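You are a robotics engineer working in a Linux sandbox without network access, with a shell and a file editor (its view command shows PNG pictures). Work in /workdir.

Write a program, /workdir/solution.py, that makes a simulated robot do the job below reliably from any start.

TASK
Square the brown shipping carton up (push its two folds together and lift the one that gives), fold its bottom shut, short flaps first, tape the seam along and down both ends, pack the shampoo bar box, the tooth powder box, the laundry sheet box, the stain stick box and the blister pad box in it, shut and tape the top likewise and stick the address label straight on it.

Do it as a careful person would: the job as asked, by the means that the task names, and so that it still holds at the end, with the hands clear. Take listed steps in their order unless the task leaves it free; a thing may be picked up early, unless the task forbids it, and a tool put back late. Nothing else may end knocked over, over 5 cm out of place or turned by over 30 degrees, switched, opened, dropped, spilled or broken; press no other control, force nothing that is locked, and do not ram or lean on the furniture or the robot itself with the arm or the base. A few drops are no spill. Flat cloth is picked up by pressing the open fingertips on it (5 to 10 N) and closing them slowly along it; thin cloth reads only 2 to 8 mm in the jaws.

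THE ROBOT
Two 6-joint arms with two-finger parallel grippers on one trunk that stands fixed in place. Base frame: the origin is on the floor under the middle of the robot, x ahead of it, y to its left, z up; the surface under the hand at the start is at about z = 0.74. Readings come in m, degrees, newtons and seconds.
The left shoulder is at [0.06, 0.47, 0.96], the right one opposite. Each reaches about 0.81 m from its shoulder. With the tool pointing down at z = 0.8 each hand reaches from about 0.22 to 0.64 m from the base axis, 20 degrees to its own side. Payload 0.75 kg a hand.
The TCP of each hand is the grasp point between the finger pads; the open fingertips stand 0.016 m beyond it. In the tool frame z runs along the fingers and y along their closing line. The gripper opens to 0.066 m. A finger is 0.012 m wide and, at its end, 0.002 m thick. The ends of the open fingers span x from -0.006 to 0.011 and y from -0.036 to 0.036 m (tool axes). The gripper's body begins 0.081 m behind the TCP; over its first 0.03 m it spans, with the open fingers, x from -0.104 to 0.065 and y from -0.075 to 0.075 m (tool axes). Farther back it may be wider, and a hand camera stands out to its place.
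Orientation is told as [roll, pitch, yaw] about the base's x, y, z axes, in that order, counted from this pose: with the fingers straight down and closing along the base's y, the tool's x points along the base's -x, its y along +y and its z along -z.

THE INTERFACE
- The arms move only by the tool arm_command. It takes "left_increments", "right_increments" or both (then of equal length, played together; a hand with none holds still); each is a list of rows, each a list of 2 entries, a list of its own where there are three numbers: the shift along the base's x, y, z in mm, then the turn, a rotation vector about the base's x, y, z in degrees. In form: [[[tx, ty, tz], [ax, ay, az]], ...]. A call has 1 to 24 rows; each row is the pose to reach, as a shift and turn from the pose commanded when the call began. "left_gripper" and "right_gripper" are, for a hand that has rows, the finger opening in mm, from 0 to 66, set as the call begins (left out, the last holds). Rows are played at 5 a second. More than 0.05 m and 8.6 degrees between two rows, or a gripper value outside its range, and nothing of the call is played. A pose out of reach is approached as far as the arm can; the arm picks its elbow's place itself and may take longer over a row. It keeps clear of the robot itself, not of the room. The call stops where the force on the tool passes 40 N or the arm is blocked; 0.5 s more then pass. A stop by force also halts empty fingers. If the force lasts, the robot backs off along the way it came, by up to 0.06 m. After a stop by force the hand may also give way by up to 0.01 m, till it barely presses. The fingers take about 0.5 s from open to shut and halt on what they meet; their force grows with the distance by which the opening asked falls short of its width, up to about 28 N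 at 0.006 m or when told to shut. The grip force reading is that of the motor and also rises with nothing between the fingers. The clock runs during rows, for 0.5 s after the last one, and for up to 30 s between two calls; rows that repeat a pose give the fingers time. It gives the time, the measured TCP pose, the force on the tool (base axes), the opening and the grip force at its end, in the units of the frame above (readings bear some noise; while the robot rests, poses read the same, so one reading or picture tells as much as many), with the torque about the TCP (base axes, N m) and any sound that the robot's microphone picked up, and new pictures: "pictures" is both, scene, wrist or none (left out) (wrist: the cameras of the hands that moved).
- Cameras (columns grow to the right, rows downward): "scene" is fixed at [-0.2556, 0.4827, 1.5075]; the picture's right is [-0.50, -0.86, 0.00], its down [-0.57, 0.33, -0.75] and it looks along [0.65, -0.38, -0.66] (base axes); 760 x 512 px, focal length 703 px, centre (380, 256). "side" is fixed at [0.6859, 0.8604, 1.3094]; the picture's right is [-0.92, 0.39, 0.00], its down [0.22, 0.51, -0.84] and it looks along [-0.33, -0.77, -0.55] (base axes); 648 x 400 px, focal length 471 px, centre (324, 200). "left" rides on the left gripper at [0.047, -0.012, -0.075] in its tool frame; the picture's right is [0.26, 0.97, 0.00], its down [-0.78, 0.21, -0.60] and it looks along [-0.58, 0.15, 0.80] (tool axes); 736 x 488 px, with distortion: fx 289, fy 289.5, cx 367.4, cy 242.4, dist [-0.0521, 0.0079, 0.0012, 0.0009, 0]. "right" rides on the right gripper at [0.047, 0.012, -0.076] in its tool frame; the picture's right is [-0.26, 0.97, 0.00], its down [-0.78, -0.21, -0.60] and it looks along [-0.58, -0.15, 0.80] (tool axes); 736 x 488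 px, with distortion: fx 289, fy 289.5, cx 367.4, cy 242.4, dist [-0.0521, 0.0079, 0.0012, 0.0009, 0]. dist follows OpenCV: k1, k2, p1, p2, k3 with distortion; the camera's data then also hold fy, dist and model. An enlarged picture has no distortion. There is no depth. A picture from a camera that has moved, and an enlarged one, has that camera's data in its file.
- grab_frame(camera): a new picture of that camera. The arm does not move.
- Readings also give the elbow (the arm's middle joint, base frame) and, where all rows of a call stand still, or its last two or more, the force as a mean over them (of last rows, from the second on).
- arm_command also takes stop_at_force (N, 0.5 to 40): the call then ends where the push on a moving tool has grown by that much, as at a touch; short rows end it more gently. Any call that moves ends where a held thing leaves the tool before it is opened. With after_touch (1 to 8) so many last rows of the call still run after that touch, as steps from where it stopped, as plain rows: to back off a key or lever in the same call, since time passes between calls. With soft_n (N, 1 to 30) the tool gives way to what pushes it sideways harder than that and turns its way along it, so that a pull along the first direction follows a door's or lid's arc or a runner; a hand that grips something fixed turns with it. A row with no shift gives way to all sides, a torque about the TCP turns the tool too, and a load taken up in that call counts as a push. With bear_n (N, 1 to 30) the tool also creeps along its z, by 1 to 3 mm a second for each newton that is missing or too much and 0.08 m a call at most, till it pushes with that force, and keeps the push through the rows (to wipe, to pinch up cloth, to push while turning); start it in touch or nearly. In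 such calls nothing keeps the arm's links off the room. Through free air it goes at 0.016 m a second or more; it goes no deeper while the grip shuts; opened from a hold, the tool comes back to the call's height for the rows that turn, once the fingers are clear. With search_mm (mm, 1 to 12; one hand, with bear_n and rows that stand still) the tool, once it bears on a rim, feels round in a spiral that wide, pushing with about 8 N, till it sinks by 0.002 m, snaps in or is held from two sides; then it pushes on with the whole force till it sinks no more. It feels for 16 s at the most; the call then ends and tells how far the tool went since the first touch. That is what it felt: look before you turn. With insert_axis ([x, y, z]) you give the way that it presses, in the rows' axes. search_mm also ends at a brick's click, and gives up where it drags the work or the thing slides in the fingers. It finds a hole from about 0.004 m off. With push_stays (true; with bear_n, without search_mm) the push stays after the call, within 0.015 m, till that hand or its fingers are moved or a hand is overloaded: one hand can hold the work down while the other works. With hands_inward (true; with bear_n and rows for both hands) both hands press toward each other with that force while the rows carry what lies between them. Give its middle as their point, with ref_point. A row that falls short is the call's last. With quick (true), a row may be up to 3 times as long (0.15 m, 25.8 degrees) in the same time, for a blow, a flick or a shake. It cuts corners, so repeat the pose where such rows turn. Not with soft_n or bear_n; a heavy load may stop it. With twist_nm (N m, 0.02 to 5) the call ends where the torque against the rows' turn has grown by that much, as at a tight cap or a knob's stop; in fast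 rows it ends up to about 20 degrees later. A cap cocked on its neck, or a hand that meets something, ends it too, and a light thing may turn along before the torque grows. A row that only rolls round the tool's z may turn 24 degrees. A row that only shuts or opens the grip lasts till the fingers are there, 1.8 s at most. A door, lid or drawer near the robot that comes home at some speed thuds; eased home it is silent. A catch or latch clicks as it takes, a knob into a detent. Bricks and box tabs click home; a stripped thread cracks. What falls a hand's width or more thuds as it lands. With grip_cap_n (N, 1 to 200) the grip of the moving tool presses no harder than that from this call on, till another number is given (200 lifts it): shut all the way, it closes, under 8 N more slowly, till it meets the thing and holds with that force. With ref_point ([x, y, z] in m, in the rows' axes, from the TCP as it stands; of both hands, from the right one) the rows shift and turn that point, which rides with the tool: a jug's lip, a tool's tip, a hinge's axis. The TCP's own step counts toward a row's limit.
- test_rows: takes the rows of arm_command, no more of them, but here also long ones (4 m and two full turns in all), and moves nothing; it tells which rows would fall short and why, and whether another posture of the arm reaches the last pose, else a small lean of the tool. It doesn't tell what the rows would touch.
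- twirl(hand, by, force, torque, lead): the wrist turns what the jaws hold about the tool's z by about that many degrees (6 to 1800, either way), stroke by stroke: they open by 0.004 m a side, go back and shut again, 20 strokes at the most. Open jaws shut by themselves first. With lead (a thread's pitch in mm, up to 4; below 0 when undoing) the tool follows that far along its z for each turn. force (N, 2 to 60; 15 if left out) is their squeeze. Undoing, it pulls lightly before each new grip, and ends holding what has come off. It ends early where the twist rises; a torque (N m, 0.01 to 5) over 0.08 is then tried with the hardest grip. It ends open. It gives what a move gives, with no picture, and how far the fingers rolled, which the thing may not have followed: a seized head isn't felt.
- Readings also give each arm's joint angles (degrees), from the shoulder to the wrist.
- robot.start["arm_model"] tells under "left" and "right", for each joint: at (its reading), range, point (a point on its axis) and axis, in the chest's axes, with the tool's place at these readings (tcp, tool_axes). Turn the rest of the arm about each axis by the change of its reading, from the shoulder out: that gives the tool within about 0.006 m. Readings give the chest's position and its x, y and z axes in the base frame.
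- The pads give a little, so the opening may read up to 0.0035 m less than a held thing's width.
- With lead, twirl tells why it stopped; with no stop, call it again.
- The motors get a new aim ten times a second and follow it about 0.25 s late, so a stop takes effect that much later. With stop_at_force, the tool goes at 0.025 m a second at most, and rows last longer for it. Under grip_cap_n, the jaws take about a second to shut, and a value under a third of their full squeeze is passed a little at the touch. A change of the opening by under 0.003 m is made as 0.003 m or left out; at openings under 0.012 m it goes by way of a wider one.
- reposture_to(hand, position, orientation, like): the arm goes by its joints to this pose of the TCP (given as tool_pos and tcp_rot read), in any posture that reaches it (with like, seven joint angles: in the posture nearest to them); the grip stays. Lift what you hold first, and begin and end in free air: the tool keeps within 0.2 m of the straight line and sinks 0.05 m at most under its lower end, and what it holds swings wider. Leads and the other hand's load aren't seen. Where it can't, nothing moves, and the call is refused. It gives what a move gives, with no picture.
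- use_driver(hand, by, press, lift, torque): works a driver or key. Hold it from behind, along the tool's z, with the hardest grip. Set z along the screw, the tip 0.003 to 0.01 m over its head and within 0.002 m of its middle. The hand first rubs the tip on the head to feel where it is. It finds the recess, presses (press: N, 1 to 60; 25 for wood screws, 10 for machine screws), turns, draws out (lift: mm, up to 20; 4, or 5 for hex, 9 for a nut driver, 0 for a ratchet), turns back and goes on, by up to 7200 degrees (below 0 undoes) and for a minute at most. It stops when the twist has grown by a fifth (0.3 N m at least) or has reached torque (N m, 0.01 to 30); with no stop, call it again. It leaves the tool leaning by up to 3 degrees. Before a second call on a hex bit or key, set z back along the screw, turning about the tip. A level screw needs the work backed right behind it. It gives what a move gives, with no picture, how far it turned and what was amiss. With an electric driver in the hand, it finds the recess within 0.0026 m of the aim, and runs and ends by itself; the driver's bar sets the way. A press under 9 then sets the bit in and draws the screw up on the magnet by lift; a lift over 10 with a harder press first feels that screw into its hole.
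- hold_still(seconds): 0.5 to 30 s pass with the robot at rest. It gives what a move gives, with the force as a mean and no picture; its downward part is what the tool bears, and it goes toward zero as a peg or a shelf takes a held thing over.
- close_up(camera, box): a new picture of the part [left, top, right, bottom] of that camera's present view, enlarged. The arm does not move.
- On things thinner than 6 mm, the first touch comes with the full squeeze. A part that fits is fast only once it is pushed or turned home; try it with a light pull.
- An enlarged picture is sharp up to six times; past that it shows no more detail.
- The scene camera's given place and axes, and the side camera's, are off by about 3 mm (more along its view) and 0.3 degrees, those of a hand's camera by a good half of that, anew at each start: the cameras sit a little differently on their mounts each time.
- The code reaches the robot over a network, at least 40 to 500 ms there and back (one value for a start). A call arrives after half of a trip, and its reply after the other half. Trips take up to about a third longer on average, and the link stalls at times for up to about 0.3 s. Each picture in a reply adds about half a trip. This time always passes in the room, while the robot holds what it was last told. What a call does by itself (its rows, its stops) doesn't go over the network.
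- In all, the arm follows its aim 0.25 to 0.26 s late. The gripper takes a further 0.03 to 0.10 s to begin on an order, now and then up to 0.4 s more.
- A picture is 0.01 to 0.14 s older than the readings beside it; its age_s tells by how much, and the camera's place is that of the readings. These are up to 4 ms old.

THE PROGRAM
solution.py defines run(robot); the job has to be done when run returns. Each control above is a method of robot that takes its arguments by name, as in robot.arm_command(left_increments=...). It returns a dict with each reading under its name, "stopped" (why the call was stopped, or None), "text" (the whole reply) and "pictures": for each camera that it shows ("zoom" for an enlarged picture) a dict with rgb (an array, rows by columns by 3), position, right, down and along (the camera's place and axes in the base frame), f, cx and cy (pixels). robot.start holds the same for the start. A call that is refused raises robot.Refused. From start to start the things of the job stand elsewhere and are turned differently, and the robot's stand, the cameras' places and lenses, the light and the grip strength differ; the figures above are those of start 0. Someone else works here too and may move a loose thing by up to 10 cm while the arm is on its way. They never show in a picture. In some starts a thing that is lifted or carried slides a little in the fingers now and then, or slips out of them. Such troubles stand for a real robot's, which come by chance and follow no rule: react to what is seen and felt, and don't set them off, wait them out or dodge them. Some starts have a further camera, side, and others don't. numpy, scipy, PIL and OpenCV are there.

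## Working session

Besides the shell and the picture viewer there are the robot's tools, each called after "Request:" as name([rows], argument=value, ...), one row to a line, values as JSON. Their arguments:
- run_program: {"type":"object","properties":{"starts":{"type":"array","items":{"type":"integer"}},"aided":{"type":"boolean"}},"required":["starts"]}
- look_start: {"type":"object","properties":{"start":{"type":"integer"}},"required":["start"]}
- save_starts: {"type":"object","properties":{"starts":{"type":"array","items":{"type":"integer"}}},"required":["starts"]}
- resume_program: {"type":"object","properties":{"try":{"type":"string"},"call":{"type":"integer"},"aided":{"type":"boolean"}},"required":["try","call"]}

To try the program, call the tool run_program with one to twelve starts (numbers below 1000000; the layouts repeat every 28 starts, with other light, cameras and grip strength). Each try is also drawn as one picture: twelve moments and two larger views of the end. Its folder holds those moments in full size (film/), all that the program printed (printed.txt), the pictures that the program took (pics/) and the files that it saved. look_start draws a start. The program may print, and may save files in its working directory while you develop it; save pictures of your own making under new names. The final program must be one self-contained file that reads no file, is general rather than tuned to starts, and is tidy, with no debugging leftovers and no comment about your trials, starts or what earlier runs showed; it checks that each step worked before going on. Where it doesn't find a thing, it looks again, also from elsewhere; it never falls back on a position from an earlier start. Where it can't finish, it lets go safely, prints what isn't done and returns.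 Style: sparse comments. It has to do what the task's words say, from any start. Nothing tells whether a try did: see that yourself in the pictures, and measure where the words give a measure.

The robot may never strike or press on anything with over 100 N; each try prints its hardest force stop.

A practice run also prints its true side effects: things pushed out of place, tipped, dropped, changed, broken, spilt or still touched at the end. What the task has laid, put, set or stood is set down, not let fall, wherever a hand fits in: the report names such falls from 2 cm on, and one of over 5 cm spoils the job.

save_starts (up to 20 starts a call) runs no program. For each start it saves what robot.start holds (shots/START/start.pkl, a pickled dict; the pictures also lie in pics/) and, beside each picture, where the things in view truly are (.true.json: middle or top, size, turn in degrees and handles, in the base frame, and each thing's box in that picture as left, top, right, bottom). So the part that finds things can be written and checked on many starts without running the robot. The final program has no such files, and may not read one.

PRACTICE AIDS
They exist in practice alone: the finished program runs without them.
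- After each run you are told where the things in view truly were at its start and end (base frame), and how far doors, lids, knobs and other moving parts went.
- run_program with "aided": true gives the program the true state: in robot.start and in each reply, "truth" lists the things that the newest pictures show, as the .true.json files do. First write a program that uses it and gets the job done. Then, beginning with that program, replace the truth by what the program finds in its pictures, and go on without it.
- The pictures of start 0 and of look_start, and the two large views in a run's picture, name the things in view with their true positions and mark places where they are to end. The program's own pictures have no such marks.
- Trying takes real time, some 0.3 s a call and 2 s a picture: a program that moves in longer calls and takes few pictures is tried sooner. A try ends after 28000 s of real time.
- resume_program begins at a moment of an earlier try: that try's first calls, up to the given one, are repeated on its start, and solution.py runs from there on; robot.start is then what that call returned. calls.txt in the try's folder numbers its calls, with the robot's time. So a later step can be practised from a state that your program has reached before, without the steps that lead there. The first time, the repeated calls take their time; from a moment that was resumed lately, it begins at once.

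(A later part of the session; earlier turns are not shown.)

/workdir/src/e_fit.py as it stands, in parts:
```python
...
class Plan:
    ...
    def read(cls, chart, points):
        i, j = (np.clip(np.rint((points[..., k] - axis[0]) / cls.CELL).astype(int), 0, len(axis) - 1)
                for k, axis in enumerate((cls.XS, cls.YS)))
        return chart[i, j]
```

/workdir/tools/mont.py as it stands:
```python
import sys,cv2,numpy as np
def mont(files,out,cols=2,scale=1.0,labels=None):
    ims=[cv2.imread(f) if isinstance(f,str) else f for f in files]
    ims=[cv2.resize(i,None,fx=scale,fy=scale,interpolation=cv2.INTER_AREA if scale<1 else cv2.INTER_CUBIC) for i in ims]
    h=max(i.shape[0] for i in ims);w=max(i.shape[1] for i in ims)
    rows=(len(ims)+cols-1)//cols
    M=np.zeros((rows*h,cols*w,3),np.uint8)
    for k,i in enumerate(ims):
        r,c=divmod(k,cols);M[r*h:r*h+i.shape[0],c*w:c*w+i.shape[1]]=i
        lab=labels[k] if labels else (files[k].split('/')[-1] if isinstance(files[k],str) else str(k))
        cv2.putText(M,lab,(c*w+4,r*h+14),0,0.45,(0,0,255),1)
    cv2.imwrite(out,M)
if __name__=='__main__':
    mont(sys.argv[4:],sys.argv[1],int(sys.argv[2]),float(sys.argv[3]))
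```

View /workdir/view/tape75.png

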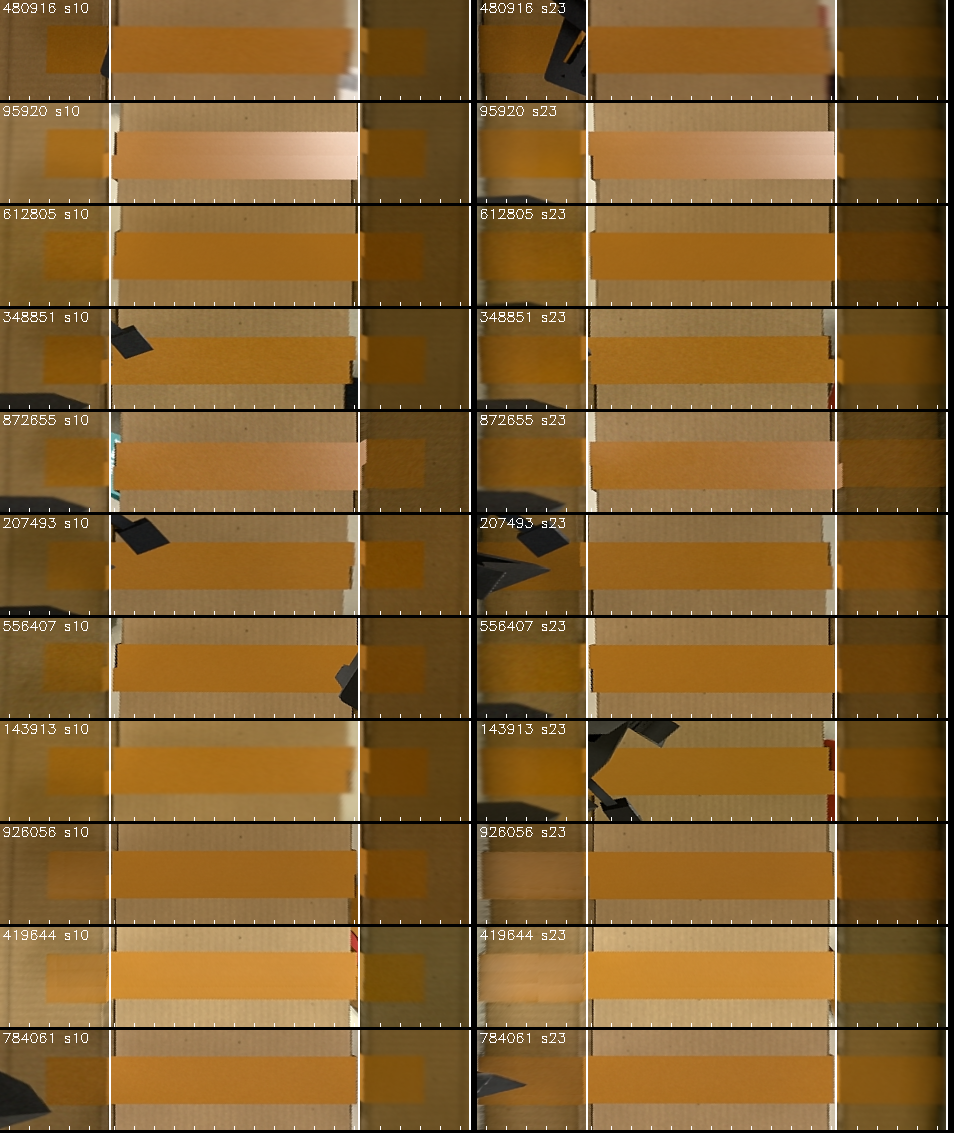

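```bash
cd /workdir && ls runs/075_start731125 runs/075_start731125/film; ls runs/075_start731125/pics | grep png | tail -60 | tr '\n' ' '; cat src/l_tape.py
```

```text
runs/075_start731125:
calls.txt
cases.pkl
film
film.png
log.txt
pics
printed.txt
solution.py
states.pkl

runs/075_start731125/film:
00_0s.png
01_16s.png
02_39s.png
03_74s.png
04_93s.png
05_123s.png
06_155s.png
07_196s.png
08_247s.png
09_309s.png
10_358s.png
11_419s.png
202_zoom.png 203_left.png 204_right.png 206_zoom.png 207_right.png 210_zoom.png 211_right.png 213_zoom.png 214_right.png 216_zoom.png 217_right.png 219_zoom.png 220_right.png 222_zoom.png 223_right.png 228_right.png 229_scene.png 234_zoom.png 235_left.png 236_right.png 238_zoom.png 239_right.png 241_zoom.png 242_right.png 245_zoom.png 246_right.png 249_zoom.png 250_right.png 252_zoom.png 253_right.png 257_zoom.png 258_right.png 260_zoom.png 261_right.png 263_zoom.png 264_right.png 265_scene.png 270_zoom.png 271_left.png 272_right.png 274_zoom.png 275_right.png 277_zoom.png 278_right.png 281_zoom.png 282_right.png 285_zoom.png 286_right.png 287_scene.png 292_zoom.png 293_left.png 294_right.png 296_zoom.png 297_right.png 299_zoom.png 300_right.png 302_zoom.png 303_right.png 306_zoom.png 307_right.png ROLLER = vec(0.1415, -0.0505, 0)
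PINCH = vec(-0.072, -0.019, -0.002)
NOSE = vec(0.153, -0.05, -0.029)
TIPS = vec(0, 0, 0.014)
SEAM = np.arange(0.01, 0.12, 0.02)


def gun_at(roller, azimuth, pitch):
    """The gun upright, its roller at that place, drawn toward the azimuth with its handle raised by the pitch."""
    way = toward(azimuth)
    side = np.cross(Z, way)
    R = rot(side, 90 - pitch) @ np.column_stack([-Z, -way, side])
    return Pose(roller - R @ ROLLER, R)


def gun_grasp(dip, pinch=PINCH):
    R = aim(toward(0, dip), Y)
    return Pose(pinch - R @ TIPS, R)


# Lifted, the gun turns about the fingertips till it hangs nearly in line with the fingers.
HANGING = gun_grasp(6).inv()


def find_held_gun(view, tool):
    """The gun's pose in the hand, from where the hand's camera has the handle's rounded butt and the top of the roll."""
    ball = np.array([unit(d) for d in grid(*[(-1, 0, 1)] * 3)])
    handle = (Block((-0.0875, -0.0174, 0), (0.118, 0.011, 0.025)).corners()[:, None] + 0.005 * ball).reshape(-1, 3)
    roll = np.array([vec(0.0356, 0.012, z) + 0.0478 * toward(a) for a in range(30, 151, 15) for z in (-0.024, 0.024)])
    chart = lambda weights: cv2.resize(weights[view.colours], None, fx=1 / 3, fy=1 / 3, interpolation=cv2.INTER_AREA)
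    red = chart(weigh((range(DARK), -1), ([RED], 1), ([PINK], 0.5), ([DARK], -0.1)))
    orange = chart(weigh((range(DARK), -1), ([ORANGE], 1), ([BROWN], 0.5), ([RED, PINK], 0)))
    red *= 30 / (np.sum(red > 0) + 100)
    held = lambda x: gun_grasp(x[0]).inv() @ Pose(x[1:4] / 1000).turned(Z, x[4], PINCH)

    def score(x):
        mask = np.zeros(red.shape, np.uint8)
        for k, points in ((1, roll), (2, handle)):
            px = (view.project(tool @ held(x) @ points) - 1) * 16 / 3
            cv2.fillConvexPoly(mask, cv2.convexHull(px.astype(np.int32)), k, shift=4)
        unlikely = 0.5 * np.sum(((x - (14, 0, 0, 0, 0.5)) / (20, 7, 1.5, 5, 1)) ** 2)
        return red[mask == 2].sum() + orange[mask == 1].sum() / 50 - unlikely

    x = max(grid(range(-33, 40, 3), (-8, 0, 8), [0], (-6, 0, 6), [0.5]), key=score)
    ways = np.vstack([np.diag([1, 2, 1, 1, 0.7]), (1, 0, 0, 1.4, 0), (1, 0, 0, -1.4, 0)])
    for step in np.repeat((2, 1, 0.5), 5):
        x = max([x, *(x + step * ways), *(x - step * ways)], key=score)
    return held(x) if score(x) > 8 else None


def find_bare(view, carton):
    """Which of six stretches of the seam's right half, and the wall below, are no deeper in colour than bare card."""
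    def depth(spot):
        spots = carton.pose @ spot @ grid((-0.001, 0, 0.001), (-0.038, -0.01, 0, 0.01, 0.038), [0]).reshape(3, 5, 3)
        red, _, blue = np.median(view.sample(view.logs, view.project(spots)), 0).T
        return np.median((red - blue)[1:4]) - (red - blue)[[0, 4]].max()

    wall = [depth(Pose((LONG / 2 + CARD, 0, TOP - h), rot(Y, 90))) for h in np.arange(0.012, 0.057, 0.002)]
    return np.array([depth(Pose((u, 0, TOP))) < 0.18 for u in SEAM] + [min(wall) < max(0.18, 0.5 * np.percentile(wall, 75))])


class Taping(Folding):
    def gun_room(self, gun):
        points = gun @ np.vstack([b.pose @ (grid(*[np.linspace(-0.5, 0.5, 5)] * 3) * b.size) for b in GUN_HULL])
        return min(b.distance(points).min() for b in self.obstacles("gun"))

    def gun_lift(self, gun):
        """The hand's way from the handle up. The gun is drawn back, tips on its nose and turns in the jaws till it hangs."""
        arm, blocks, side = self.right, self.obstacles("gun"), np.sign(gun.R[2, 2])
        pinch, hang = self.grip.inv() @ TIPS, np.degrees(np.arctan2(-self.grip.R[0, 0], self.grip.R[2, 0]))
        hang, tilt = (hang, 72 - max(hang, 0)) if side > 0 else (16, -66)

        def tipped(s, drag):
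            lying = gun.moved(min(2 * s, 1) * drag)
            return lying.turned(gun.R[:, 1], tilt * s, lying @ (NOSE * (1, 1, side)))

        def options():
            ways = -gun.R[:, 0], unit((arm.chain.shoulder - gun.p) * (1, 1, 0))
            for drag in [far * way for far in np.arange(0, 0.21, 0.04) for way in ways]:
                room = min(0.025, *(self.gun_room(tipped(s, drag)) for s in (0.5, 0.75, 1)))
                for dip in (68, 76, 84, 92, 60, 52):
                    path = [tipped(s, drag) @ gun_grasp(side * dip * (1 - s) + hang * s, pinch) for s in np.linspace(0, 1, 9)]
                    gaps, margins = np.transpose([arm.room(pose, 0.03, blocks) for pose in path[::2]])
                    # On a stretched arm the joints' friction reads as a great force.
                    yield min(*margins, 8) + min(margins[-1], 20) / 3 + 200 * (room + min(*gaps, 0.01)) - 8 * norm(drag), path

        path = max(options(), key=lambda option: option[0])[1]
        return path + [arm.drawn_in(path[-1].moved(0.08 * Z - 0.03 * gun.R[:, 0]), 22)]

    def topple_gun(self):
        """Push a gun that stands on edge over onto its side."""
        way = -self.gun.R[:, 2]
        spot = (self.gun @ vec(0.0356, 0.012, 0)) * (1, 1, 0) + (TABLE + 0.08) * Z
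        at = lambda far, up=0.0: tip_at(spot + far * way + up * Z, hand(heading(spot - self.right.chain.shoulder), 80))
        self.swing(right=at(-0.055, 0.07), grip={"right": 0})
        self.move(right=[at(-0.055), at(0.025), at(0.025, 0.07)], speed=0.06)
        self.see_gun()
        if abs(self.gun.R[2, 2]) < 0.9:
            raise Trouble("the tape gun stands on edge")

    def take_gun(self):
        arm, self.grip = self.right, HANGING
        self.see_gun()
        if abs(self.gun.R[2, 2]) < 0.9:
            self.topple_gun()
        gun, (grasp, *lift, high) = self.gun, self.gun_lift(self.gun)
        arm.point = vec(0, 0, 0)
        self.swing(right=grasp.moved(0.08 * Z), grip={"right": 60})
        self.move(right=grasp.moved(0.045 * Z), rest=1)
        self.settle(arm)
        if share_of([self.picture("right")], GUN[0].at(gun), RED, PINK, ORANGE) < 0.4:
            raise Trouble("the tape gun has been moved")
        self.move(right=grasp, speed=0.05)
        self.move(grip={"right": 0}, rest=3)
        if not 0.012 < arm.width < 0.03:
            raise Trouble("the jaws missed the gun's handle")
        if not self.gun_place or gun.gap(self.gun_place)[0] > 0.045 and not self.gun_fell:
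            # It goes back where it lay, give or take a finger's width for room.
            places = [gun.moved(d) for d in grid(*[(0, -0.012, 0.012)] * 2, [0])]
            self.gun_place = max(places, key=lambda place: min(self.gun_room(place), 0.025) - 0.1 * place.gap(gun)[0])
        arm.load, arm.point, arm.cargo = [(-1.8 * Z, vec(0, 0, 0))], self.grip @ ROLLER, "gun"
        flipped = gun.R[2, 2] < 0  # Then it has to turn on past the fingers' line, as it does only in a light grip.
        self.move(right=lift, speed=0.08, grip_cap_n=8 if flipped else 200)
        if flipped:
            self.move(right=arm.goal, rest=5, grip_cap_n=200)
        arm.load = [(-3.4 * Z, self.grip @ vec(0.02, 0, 0))]
        self.move(right=high, speed=0.1)
        if flipped:
            self.swing(right=high.turned(high.R[:, 2], 180), turn=25)

    def see_grip(self):
        """Look how the gun sits in the jaws."""
        arm = self.right
        self.move(right=arm.goal, rest=1)
        if arm.width < 0.012:
            raise Trouble("the tape gun slipped out")
        self.grip = find_held_gun(self.picture("right"), arm.pose) or self.grip

    def carry_gun(self, pose):
        """Turn the gun about its middle on the way, so that it sweeps little room."""
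        middle = Pose(self.grip.p)
        start, end = self.right.goal @ middle, pose @ middle
        self.move(right=[start.blend(end, s).moved(0.04 * np.sin(np.pi * s) * Z) @ middle.inv()
                         for s in np.linspace(0, 1, 13)[1:]])

    def put_gun(self):
        arm = self.right
        self.carry_gun(self.gun_lift(self.gun_place)[-1])
        self.see_grip()
        grasp, *lift, _ = self.gun_lift(self.gun_place)
        self.move(right=lift[-1].moved(0.015 * Z), speed=0.1)
        self.settle(arm, within=0.002)
        arm.load = [(-1.8 * Z, vec(0, 0, 0))]
        self.move(right=lift[-1].moved(-0.001 * Z), speed=0.03)
        self.move(right=[pose.moved(-0.001 * Z) for pose in lift[::-1]], speed=0.08)
        arm.load = []
        self.move(right=grasp.moved(0.001 * Z), speed=0.04)
        self.move(grip={"right": 60}, rest=2)
        self.gun, self.gun_fell, arm.cargo = self.gun_place, False, None
        self.move(right=grasp.moved(0.08 * Z))

    def roller_at(self, along, across, up, pitch=30, nod=0):
        """The hand that has the roller at this place over the seam, once the gun has given way in the jaws by `nod`."""
        gun = gun_at(self.carton.pose @ vec(along, across, TOP + up), self.carton.yaw, pitch)
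        return gun @ (self.grip @ Pose((0, 0, 0)).turned(Z, nod, PINCH)).inv()

    def tape_seam(self, bare):
        at = lambda along, across=0.0, up=0.011: self.roller_at(along, across, up, nod=4)
        self.move(right=[at(0.02, 0, 0.08), at(-0.01, 0, 0.04)])
        self.settle(self.right, within=0.002)
        self.move(right=at(-0.01), speed=0.04, push={"right": -5 * Z})
        for u, wanted in zip(SEAM, bare):
            heard = self.rips
            for pose in (at(u), at(u + 0.003, 0, 0.007), at(u - 0.005, 0.012, 0.007), at(u, -0.012, 0.005)):
                self.move(right=pose, speed=0.04)
                if self.rips > heard or not wanted:
                    break
        self.move(right=at(0.112, 0, 0.04), push={"right": 0}, speed=0.06)

    def tape_wall(self, heights):
        """Roll along the wall from height to height. The flatter the gun, the less the push levers the jaws open."""
        arm, way, feeder, out = self.right, self.carton.pose.R[:, 0], [b.at(self.label) for b in FEEDER_HULL], 0.016

        def at(out, up):
            room = lambda along, pitch: arm.room(self.roller_at(along, 0, up, pitch), 0.02, feeder)[0]
            clear = lambda pitch: min(room(0.125, pitch), room(0.16, pitch)) > 0.01
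            return self.roller_at(LONG / 2 + out, 0, up, next(filter(clear, range(-2, 24, 2)), 24))

        self.move(right=[self.roller_at(0.17, 0, 0.03, 20), at(0.04, heights[0]), at(0.028, heights[0])], speed=0.07)
        self.settle(arm, within=0.002)
        for h in (heights[0], *heights):
            self.move(right=at(out, h), push={"right": -7 * way}, speed=0.04)
            out = np.clip(out - arm.lag @ way, -0.004, 0.024)
        self.move(right=at(0.04, heights[-1]), push={"right": 0}, speed=0.05)
        self.move(right=self.roller_at(0.19, 0, 0.05), speed=0.08)

    def see_tape(self):
        self.see_carton(flaps=(8, 2, 8, 2))
        return find_bare(self.picture("right"), self.carton) | (self.carton.upper.min() < 75)

    def tape_half(self):
        """Lay a strip from the middle of the seam to its right end and down the wall, or mend the one that is there."""
        if self.carton.upper.min() < 75:
            self.shut_long()
        bare = np.ones(7, bool) if self.left.push.any() else self.see_tape()
        if not bare.any():
            return
        if not self.left.push.any():
            self.hold_seam()
        self.take_gun()
        self.carry_gun(self.roller_at(0.08, 0, 0.09))
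        self.see_grip()
        self.right.point = self.grip @ ROLLER
        if bare[:6].any():
            self.tape_seam(bare)
        if bare[6]:  # A gap on the wall is mended from below up over the edge, which leaves out no height.
            self.tape_wall(np.linspace(-0.014, -0.058, 5) if bare[:6].any() else np.linspace(-0.058, 0.02, 7))
        self.leave_seam()
        self.put_gun()
        if self.see_tape().any():
            raise Trouble("the tape has a gap")
```

```bash
cd /workdir && cat src/f_things.py src/h_watch.py
```

```text
LONG, SHORT, CARD = 0.24, 0.17, 0.0035
HALF_LONG, HALF_SHORT, FLAP, HALF = 0.051, 0.047, 0.086, 0.1366
TOP = HALF_LONG + CARD
FRONT, RIGHT, BACK, LEFT = range(4)
OPEN, SHORT_IN, LONG_IN, SPRUNG, SHUT = (0, 0, 0, 0), (0, 56, 0, 56), (30, 80, 30, 80), (52, 87, 52, 87), (90, 90, 90, 90)
STAGES = OPEN, SHORT_IN, LONG_IN, SPRUNG, SHUT
FLAT = Block((0, 0, 0.0062), (LONG + SHORT + 0.002, 2 * HALF - 0.002, 0.0085))
BOXES = {"shampoo bar": (GREEN, (0.07, 0.05, 0.034)), "tooth powder": (TEAL, (0.07, 0.045, 0.036)),
         "laundry sheet": (BLUE, (0.1, 0.052, 0.03)), "stain stick": (YELLOW, (0.095, 0.034, 0.032)),
         "blister pad": (PINK, (0.08, 0.048, 0.026))}
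GUN_LEVEL, LABEL_LEVEL = TABLE + 0.029, TABLE + 0.075
GUN = [Block((-0.0885, -0.016, 0.003), (0.13, 0.02, 0.032)), Block(level(0.1227, -0.026, 0.003, -44.6), (0.075, 0.004, 0.048))]
GUN += [Block(level(0.0356, 0.012, 0.003, a), (0.101, 0.02, 0.046)) for a in np.arange(0, 180, 22.5)]
ROLL = Block((0.0356, 0.012, 0.003), (0.07, 0.07, 0.046))
GUN_HULL = [Block((-0.0885, -0.016, 0), (0.13, 0.024, 0.044)), Block((0.0356, 0, 0), (0.1, 0.12, 0.058)),
            Block((0.12, -0.028, 0), (0.07, 0.07, 0.058))]
# On its side as it belongs, on the other side, on its back, and upright.
GUN_RESTS = [Pose((0, 0, z), rot(Y, -pitch) @ rot(X, roll))
             for roll, pitch, z in ((0, 0, 0), (180, 0, 0), (-90, 21, 0.019), (90, 7, 0.015))]
LABEL = Block((0, 0, 0), (0.114, 0.076, 0.0004))
FEEDER = Block((0.026, 0, -0.038), (0.118, 0.12, 0.075))
FEEDER_HULL = [FEEDER, Block((0, 0, -0.037), (0.116, 0.08, 0.076))]
CARDBOARD = weigh(([BROWN], 1), ([ORANGE], 0.8), ([BARE, WHITE], -1), ([GREEN, TEAL, BLUE, PINK], -0.7))
GUN_COLOURS = weigh(([RED, ORANGE], 1), ([PINK], 0.5), ([BARE, WHITE], -1), ([BROWN], -0.7))


def nudged(pose, x):
    return Pose(pose.p + vec(x[0], x[1], 0) / 1000, rot(Z, x[2]) @ pose.R)


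def place(views, blocks, weights, guess, reach=25, spacing=0.01):
    """Slide and turn a thing on the table till it fits the pictures."""
    fit = Fit(views, lambda x: [b.at(nudged(guess, x)) for b in blocks], vec(40, 40, 25), weights, reach, spacing)
    fit.pose = nudged(guess, fit.x)
    return fit


def best_of(fits, share=0.5, support=12):
    """The first of the fits that is plainly right, else the best one that will do."""
    best = None
    for fit in fits:
        if fit.share > share and fit.support >= support and fit.doubt[:2].max() < 9 and (not best or fit.share > best.share):
            best = fit
            if fit.share > 0.85:
                break
    return best


def kinds_over(views, block):
    return np.array([v.kinds_at(block.pose @ (grid(*[np.linspace(-0.48, 0.48, 6)] * 3) * block.size)) for v in views])


def share_of(views, block, *colours):
    """How much of the block shows these colours, where it is in sight."""
    kinds = kinds_over(views, block)
    return np.isin(kinds, colours).sum() / (np.sum(kinds < DARK) + 10)


def find_flat(views):
    """The flat carton's middle, its x toward the fold that gives. That is the end farther from the slots of the upper face."""
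    places = Plan.search(Plan.evidence(views, CARDBOARD, TABLE + 0.01), [FLAT], np.arange(-150, 30, 5))
    fit = best_of(place(views, [FLAT], CARDBOARD, level(x, y, TABLE, yaw), 40, 0.015) for x, y, yaw in places)
    if fit:
        def slots(pose):
            lines = grid(-0.035 + np.linspace(-0.012, 0.012, 25), np.r_[-0.12:-0.06:8j, 0.06:0.12:8j], [0.012])
            spots, dips = pose @ lines.reshape(25, -1, 3), []
            for v in views:
                light, card = v.sample(v.logs[..., 0], v.project(spots)), (v.kinds_at(spots) == BROWN)[[0, 1, -2, -1]].all(0)
                dips += list((np.median(light, 0) - light.min(0))[card])
            return np.median(dips) if len(dips) > 3 else np.nan

        other = fit.pose.turned(Z, 180)
        return other if slots(other) > 1.5 * slots(fit.pose) + 0.05 else fit.pose


def find_box(views, name, near=None):
    """A box as it lies: a block whose x is the longer side of its footprint."""
    colour, (a, b, c) = BOXES[name]
    weights = weigh(([colour], 1), ([WHITE], 0.7 if colour == BLUE else 0.3), ([BARE], -1), ([BROWN], -0.7))
    weights[PINK] += 0.6 * (colour == BLUE)
    weights[ORANGE] += 0.6 * (colour == YELLOW)

    def fitted(size, guess):
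        fit = place(views, [Block((0, 0, 0), size)], weights, guess, 15, 0.006)
        fit.block, fit.share = Block(fit.pose, size), fit.share - 0.08 * (size[2] != c)
        fit.share *= share_of(views, fit.block, colour) > 0.08 and np.mean(kinds_over(views, fit.block) < DARK, 1).max() > 0.5
        return fit

    def tries():
        if near:
            yield fitted(near.size, near.pose)
        for size in ((a, b, c), (a, c, b), (b, c, a)):
            z = TABLE + max(c, size[2] / 2)
            own = cv2.GaussianBlur(Plan.evidence(views, weigh((range(DARK), -0.01), ([colour], 1)), z), (0, 0), 5)
            own = cv2.dilate(own, cv2.getStructuringElement(cv2.MORPH_ELLIPSE, (35, 35))) if colour == BLUE else own
            evidence = np.where(own > 0.25 * own.max(), Plan.evidence(views, weights, z), np.float32(-1))
            for x, y, yaw in Plan.search(evidence, [Block((0, 0, 0), size)], np.arange(0, 180, 15), 2 if size[2] == c else 1):
                yield from (fitted(size, level(x, y, TABLE + size[2] / 2, yaw + turn))
                            for turn in ((0, 90) if size[2] == c else (0,)))

    fit = best_of(tries())
    return fit and Block(fit.pose.turned(Z, 180 * bool(near and fit.pose.gap(near.pose)[1] > 90)), fit.block.size)


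def find_handle(views):
    bar, red = Block((0, 0, 0), GUN[0].size), Plan.evidence(views, weigh((range(DARK), -0.3), ([RED], 1)), GUN_LEVEL + 0.01)
    (x, y, yaw), = Plan.search(red, [bar], np.arange(0, 180, 10))
    handle = level(x, y, GUN_LEVEL, yaw)
    return handle if share_of(views, bar.at(handle), RED) > 0.25 else None


def find_gun(views, near=None, fell=False):
    """Once it has fallen, the gun may rest in any way and show its pale side plate."""
    weights, roll = GUN_COLOURS * (np.arange(len(GUN_COLOURS)) != WHITE if fell else 1), [ORANGE, RED, PINK] + [WHITE] * fell

    def fitted(guess):
        fit = place(views, GUN, weights, guess)
        fit.share *= share_of(views, GUN[0].at(fit.pose), RED, PINK) > 0.55 and share_of(views, ROLL.at(fit.pose), *roll) > 0.25
        return fit

    def tries():
        if near:
            yield fitted(near)
        handle = find_handle(views)
        for rest in GUN_RESTS[:None if fell else 1] if handle else ():
            yield from (fitted(handle.turned(Z, turn) @ rest.moved(-(rest @ GUN[0].pose.p) * (1, 1, 0))) for turn in (0, 180))
        for x, y, yaw in Plan.search(Plan.evidence(views, weights, GUN_LEVEL + 0.015), GUN, np.arange(-180, 180, 10), 3):
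            yield fitted(level(x, y, GUN_LEVEL, yaw))

    fit = best_of(tries(), 0.36, 20)
    return fit and fit.pose


def find_label(views, near=None):
    """The label's middle, its x pointing from the free end into the dark blue feeder."""
    feeder = [DARK, BLUE]

    def fitted(guess):
        steep = [v for v in views if v.steepness(guess.p) > 0.4] or views
        fit = place(steep, [LABEL], weigh(([WHITE], 1), (feeder, -1), ([BARE], -0.7)), guess, 15, 0.006)
        rim = np.vstack([grid(np.linspace(-0.015, 0.07, 8), (-0.05, 0.05), [0]),
                         grid([0.072], np.linspace(-0.04, 0.04, 8), [0])])
        around = np.concatenate([v.kinds_at(fit.pose @ rim) for v in steep])
        fit.share *= np.isin(around, feeder).sum() > 0.7 * np.sum(around != UNSEEN)
        return fit

    def tries():
        if near:
            yield fitted(near)
        evidence = Plan.evidence(views, weigh((range(DARK), 0.2), ([WHITE], 1), (feeder, -1)), LABEL_LEVEL)
        for x, y, yaw in Plan.search(evidence, [LABEL], np.arange(-180, 180, 10), 4, FEEDER):
            yield fitted(level(x, y, LABEL_LEVEL, yaw))

    fit = best_of(tries(), 0.55)
    return fit and fit.pose


def find_table(views, least):
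    """A frame on the table's front edge whose x points onto the table, and how far the table runs to the left of it."""
    spots = Plan.spots(TABLE)
    plans = [(v.sample(v.logs, v.project(spots)), v.kinds_at(spots) == BARE) for v in views]

    def rims(axis, way):
        onward = lambda chart, cells: np.roll(chart, -way * cells, axis)
        return sum(np.clip(np.linalg.norm(onward(logs, 1) - onward(logs, -1), axis=2) - 0.06, 0, 0.25)
                   * onward(bare, 2) * onward(bare, 5) * (onward(logs[..., 1], -2) > 3.6) for logs, bare in plans)

    front, line = rims(0, 1), grid([0], np.arange(-0.55, 0.55, 0.008), [0])
    edge = max((level(x, 0, TABLE, yaw) for x in np.arange(0.14, 0.4, 0.004) for yaw in range(-12, 13)),
               key=lambda e: Plan.read(front, e @ line).sum())
    ys = np.arange(min(least, 0.75), 0.78, 0.004)
    lanes = edge @ grid(np.arange(0.02, 0.45, 0.008), ys, [0])
    ends = np.median(Plan.read(cv2.dilate(rims(1, -1), np.ones((1, 5))), lanes).reshape(-1, len(ys)), 0)
    return edge, ys[ends.argmax()] if ends.max() > 0.05 else ys[-1]
# Poses from which the hands' cameras have the table in view past the fingers.
LEFT_LOOKOUTS = [Pose((x, y, z), hand(yaw, dip)) for x, y, z, yaw, dip in (
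    (0.3, 0.46, 1.1, -40, 60), (0.3, 0.16, 1.1, -20, 90), (0.38, 0.16, 1.1, 40, 60), (0.46, 0.46, 1.04, 0, 90))]
RIGHT_LOOKOUTS = [Pose((x, y, 1.03), hand(0, 90)) for x, y in ((0.33, -0.28), (0.46, -0.42), (0.3, -0.5), (0.44, -0.16))]


class Watching(Machine):
    """Keeps track of where things are."""

    def __init__(self, robot):
        super().__init__(robot)
        self.fixed = {name: View(p, name) for name, p in robot.start["pictures"].items() if name in ("scene", "side")}
        self.tables, self.mounts, self.boxes, self.zones = {}, {}, {}, []
        self.flat = self.carton = self.gun = self.label = None
        self.gun_fell = False

    def obstacles(self, but=None):
        skip = but, self.left.cargo, self.right.cargo
        blocks = [box for name, box in self.boxes.items() if name not in skip]
        if self.gun and "gun" not in skip:
            blocks += [b.at(self.gun) for b in GUN_HULL]
        if self.label:
            blocks += [b.at(self.label) for b in FEEDER_HULL]
        if self.carton:
            blocks.append(self.carton.hull())
        return blocks

    def picture(self, name, at=None, half=0.25):
        """A hand camera's view, or a fixed camera's, enlarged round a place."""
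        whole, box = self.fixed.get(name), None
        if whole and at is not None:
            span = whole.size / whole.size[1] * whole.f[0] * half / norm(whole.pose.p - at)
            box = np.clip(whole.project(at) + np.outer((-1, 1), span), 0, whole.size).astype(int)
        if box is not None and np.ptp(box, axis=0).min() > 30:
            view = View(self.robot.close_up(camera=name, box=box.ravel().tolist())["pictures"]["zoom"], name)
        else:
            view = View(self.robot.grab_frame(camera=name)["pictures"][name], name)
        if not whole:
            arm = self.arms[name]
            view.q, view.mount, view.slack = arm.q.copy(), arm.told.inv() @ view.told, 20
            view.pose, view.hidden = arm.pose @ view.mount, [arm.pose @ points for points in arm.in_sight()]
        if self.mounts:
            view.pose, view.slack = view.pose @ self.mounts[name], 2
        view.table = self.tables[name] if name in self.tables else table_colour([view])
        return view

    def look(self, at=None, half=0.25, hands=HANDS):
        return [self.picture(name, at, half) for name in (*self.fixed, *hands)]

    def past_carton(self, views):
        """The views, with the carton blanked out."""
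        for view in views if self.carton else ():
            view.hidden.append(self.carton.hull().corners())
        return views

    def facing(self, arm, eye, at):
        """A handy pose at `eye` from which the hand's camera sees a place."""
        def cost(pose):
            q, margin = arm.chain.solve(pose)
            return np.abs(q - arm.q).max() - 20 * min(margin, q[4] - 10, 20) - 2e4 * min(arm.room(pose, 0.066, blocks)[0], 0.03)

        d, blocks = unit(at - eye), self.obstacles()
        return min((Pose(eye, rot(d, roll) @ aim(d, X) @ rot(Y, 17)) for roll in range(0, 360, 30)), key=cost)

    def watch(self, at, find, what, hands=HANDS, offset=(-0.06, 0.28, 0.21), half=0.25):
        """Look at a place with the hands drawn back to their sides, and again from elsewhere if `find` gives nothing."""
        for k, shift in enumerate(((0, 0, 0), (0.07, 0.03, 0.05), (-0.05, -0.06, 0.1))):
            eyes = {name: at + (vec(*offset) + shift) * (1, 1 if name == "left" else -1, 1) for name in hands}
            self.swing(**{name: self.facing(self.arms[name], eye, at) for name, eye in eyes.items()},
                       grip={name: 66 for name in hands if not self.arms[name].cargo}, rest=1)
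            found = find(self.look(at, half + 0.12 * k, hands))
            if found:
                return found
        raise Trouble(f"{what} is not to be seen where it should be")

    def see_flat(self):
        self.flat = self.watch(self.flat.p if self.flat else vec(0.42, 0, TABLE), find_flat, "the flat carton",
                               offset=(-0.06, 0.22, 0.26), half=0.3)
        return self.flat

    def see_carton(self, guess=None, **looseness):
        self.carton = guess = (guess or self.carton).resting()
        self.carton = self.watch(guess.pose.p, lambda views: find_carton(views, guess, **looseness), "the carton")
        return self.carton

    def glance(self, **looseness):
        """Check on the carton without moving the hands."""
        self.carton = find_carton(self.look(self.carton.pose.p), self.carton, **looseness) or self.carton
        return self.carton

    def see_gun(self):
        def watch(at, find):
            return self.watch(at.p, lambda views: find(self.past_carton(views)), "the tape gun",
                              hands=["right"], offset=(-0.1, 0.02, 0.22), half=0.2)

        fell, self.gun_fell = self.gun_fell, True  # If it doesn't show, it is next looked for as fallen.
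        at = watch(self.gun, find_handle) if fell else self.gun
        self.gun, self.gun_fell = watch(at, lambda views: find_gun(views, self.gun, fell)), fell

    def see_label(self):
        self.label = self.watch(self.label.p, lambda views: find_label(views[-1:], self.label) or find_label(views, self.label),
                                "the label", ["right"], (-0.08, 0, 0.15), 0.12)

    def learn_arms(self):
        """Look at the flat carton from several postures to learn where the hands truly are."""
        self.mounts = {}
        self.flat = find_flat(self.look(hands=())) or self.see_flat()
        views = self.look(hands=())
        postures = (0.33, 0.14, 0.96, -30), (0.27, 0.32, 0.94, -100), (0.47, 0.28, 0.94, -95), (0.52, 0.38, 0.94, 105)
        for x, y, z, roll in postures:
            eyes = [(vec(x, side * y, z), unit(self.flat.p - vec(x, side * y, z)), side * roll) for side in (1, -1)]
            self.swing(*[Pose(p, rot(d, spin) @ aim(d, np.cross(Z, d)) @ rot(Y, 17)) for p, d, spin in eyes], rest=1)
            for name, arm in self.arms.items():
                arm.learn()
                views.append(self.picture(name))
        fits = (calibrate(views, self.arms, self.flat, reach) for reach in (45, 70, 30))
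        fit = next((fit for fit in fits if fit[3] > 0.25), None)
        if not fit:
            raise Trouble("the pictures of the flat carton don't agree")
        self.flat, offsets, self.mounts, _ = fit
        self.tables = {name: table_colour([v for v in views if v.name == name]) for name in self.mounts}
        for name, arm in self.arms.items():
            arm.offset = offsets[name]
            arm.let_be()

    def chart_table(self, views):
        """Note where a box may be put."""
        spots = Plan.spots(TABLE)
        self.edge, end = find_table(views, max(box.corners()[:, 1].max() for box in self.boxes.values()) + 0.01)
        self.bare = Plan.evidence(views, weigh((range(DARK), -1), ([BARE], 1)), TABLE) > 0.3
        for box in self.boxes.values():
            self.bare |= box.distance(spots) < 0.02
        along, across, _ = (self.edge.inv() @ spots).transpose(2, 0, 1)
        self.bare &= (along > 0) & (across < end - 0.015)

    def survey(self):
        """Find the table's edge, the boxes, the tape gun and the label."""
        views, found = self.look(hands=()), {}
        finders = {"tape gun": find_gun, "label": find_label, **{name: partial(find_box, name=name) for name in BOXES}}
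        for k, lookouts in enumerate(zip(LEFT_LOOKOUTS, RIGHT_LOOKOUTS)):
            self.swing(*lookouts, rest=1)
            views += [self.picture(name) for name in HANDS]
            if k > 1:
                found = {name: found.get(name) or find(views) for name, find in finders.items()}
                if all(found.values()):
                    self.gun, self.label, self.boxes = found.pop("tape gun"), found.pop("label"), found
                    return self.chart_table(views)
        raise Trouble("not found: " + ", ".join(name for name in found if not found[name]))
```

```bash
cd /workdir && python - <<'E'
import re
L=open('runs/075_start731125/calls.txt').read().split('\n')
for l in L[155:200]: print(l[:170])
E
ls runs/075_start731125/pics | grep png | head -120 | tail -62 | tr '\n' ' '
```

```text
156 259.7 s grab_frame
157 259.8 s grab_frame
158 264.5 s arm_command
159 264.6 s close_up
160 264.8 s grab_frame
161 269.8 s arm_command
162 271.0 s arm_command
163 271.0 s grab_frame
164 272.9 s arm_command
165 274.7 s arm_command
166 278.0 s arm_command
167 278.1 s grab_frame
168 279.3 s arm_command
169 280.5 s arm_command
170 283.1 s arm_command
171 286.0 s arm_command
172 286.1 s close_up
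173 286.2 s grab_frame
174 286.4 s grab_frame
175 289.9 s arm_command
176 290.0 s close_up
177 290.1 s grab_frame
178 293.0 s arm_command
179 293.1 s close_up
180 293.2 s grab_frame
181 296.2 s arm_command
182 296.3 s close_up
183 296.4 s grab_frame
184 299.4 s arm_command
185 299.5 s close_up
186 299.6 s grab_frame
187 301.3 s arm_command
188 301.4 s close_up
189 301.5 s grab_frame
190 304.5 s arm_command
191 304.6 s close_up
192 304.7 s grab_frame
193 309.2 s arm_command
194 310.5 s arm_command
195 311.3 s arm_command
196 311.4 s grab_frame
197 311.6 s grab_frame
198 313.0 s arm_command
199 314.4 s arm_command
200 317.2 s arm_command
192_right.png 197_scene.png 202_zoom.png 203_left.png 204_right.png 206_zoom.png 207_right.png 210_zoom.png 211_right.png 213_zoom.png 214_right.png 216_zoom.png 217_right.png 219_zoom.png 220_right.png 222_zoom.png 223_right.png 228_right.png 229_scene.png 234_zoom.png 235_left.png 236_right.png 238_zoom.png 239_right.png 241_zoom.png 242_right.png 245_zoom.png 246_right.png 249_zoom.png 250_right.png 252_zoom.png 253_right.png 257_zoom.png 258_right.png 260_zoom.png 261_right.png 263_zoom.png 264_right.png 265_scene.png 270_zoom.png 271_left.png 272_right.png 274_zoom.png 275_right.png 277_zoom.png 278_right.png 281_zoom.png 282_right.png 285_zoom.png 286_right.png 287_scene.png 292_zoom.png 293_left.png 294_right.png 296_zoom.png 297_right.png 299_zoom.png 300_right.png 302_zoom.png 303_right.png 306_zoom.png 307_right.png 
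```

View /workdir/runs/075_start731125/film/11_419s.png

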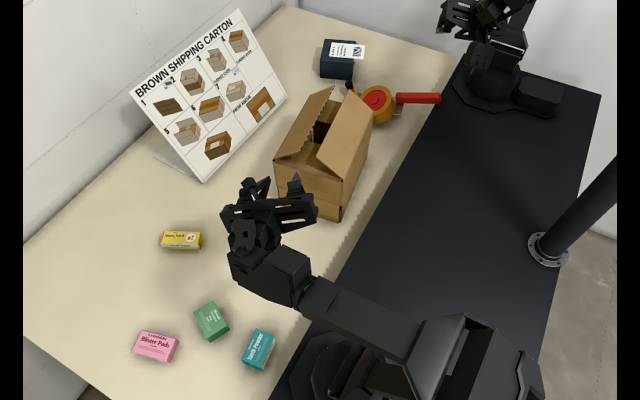

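```bash
cd /workdir && python tools/mont.py view/m.png 2 0.85 runs/075_start731125/pics/{163_right,167_right,172_zoom,174_right,177_right,180_right}.png; cat runs/075_start731125/printed.txt | head -20; grep -n "" runs/075_start731125/log.txt | sed -n '/step 8/,$p' | cut -c1-200 | head -50
```

```text
Gave up: the tape gun is not to be seen where it should be. Not done: tape the bottom's first half; turn the carton; tape the bottom's second half; lay the carton over; set it upright; pack the shampoo bar box; pack the tooth powder box; pack the blister pad box; pack the stain stick box; pack the laundry sheet box; fold the top's short flaps; bend the top's long flaps in; shut the top; tape the top's first half; turn the carton; tape the top's second half; lay the label on; press it down[ WARN:0@0.010] global loadsave.cpp:275 findDecoder imread_('runs/075_start731125/pics/163_right.png'): can't open/read file: check file path/integrity
[ WARN:0@0.010] global loadsave.cpp:275 findDecoder imread_('runs/075_start731125/pics/167_right.png'): can't open/read file: check file path/integrity
[ WARN:0@0.045] global loadsave.cpp:275 findDecoder imread_('runs/075_start731125/pics/177_right.png'): can't open/read file: check file path/integrity
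[ WARN:0@0.045] global loadsave.cpp:275 findDecoder imread_('runs/075_start731125/pics/180_right.png'): can't open/read file: check file path/integrity
Traceback (most recent call last):
  File "/workdir/tools/mont.py", line 14, in <module>
    mont(sys.argv[4:],sys.argv[1],int(sys.argv[2]),float(sys.argv[3]))
    ~~~~^^^^^^^^^^^^^^^^^^^^^^^^^^^^^^^^^^^^^^^^^^^^^^^^^^^^^^^^^^^^^^
  File "/workdir/tools/mont.py", line 4, in mont
    ims=[cv2.resize(i,None,fx=scale,fy=scale,interpolation=cv2.INTER_AREA if scale<1 else cv2.INTER_CUBIC) for i in ims]
         ~~~~~~~~~~^^^^^^^^^^^^^^^^^^^^^^^^^^^^^^^^^^^^^^^^^^^^^^^^^^^^^^^^^^^^^^^^^^^^^^^^^^^^^^^^^^^^^^^
cv2.error: OpenCV(4.12.0) /io/opencv/modules/imgproc/src/resize.cpp:4208: error: (-215:Assertion failed) !ssize.empty() in function 'resize'
```

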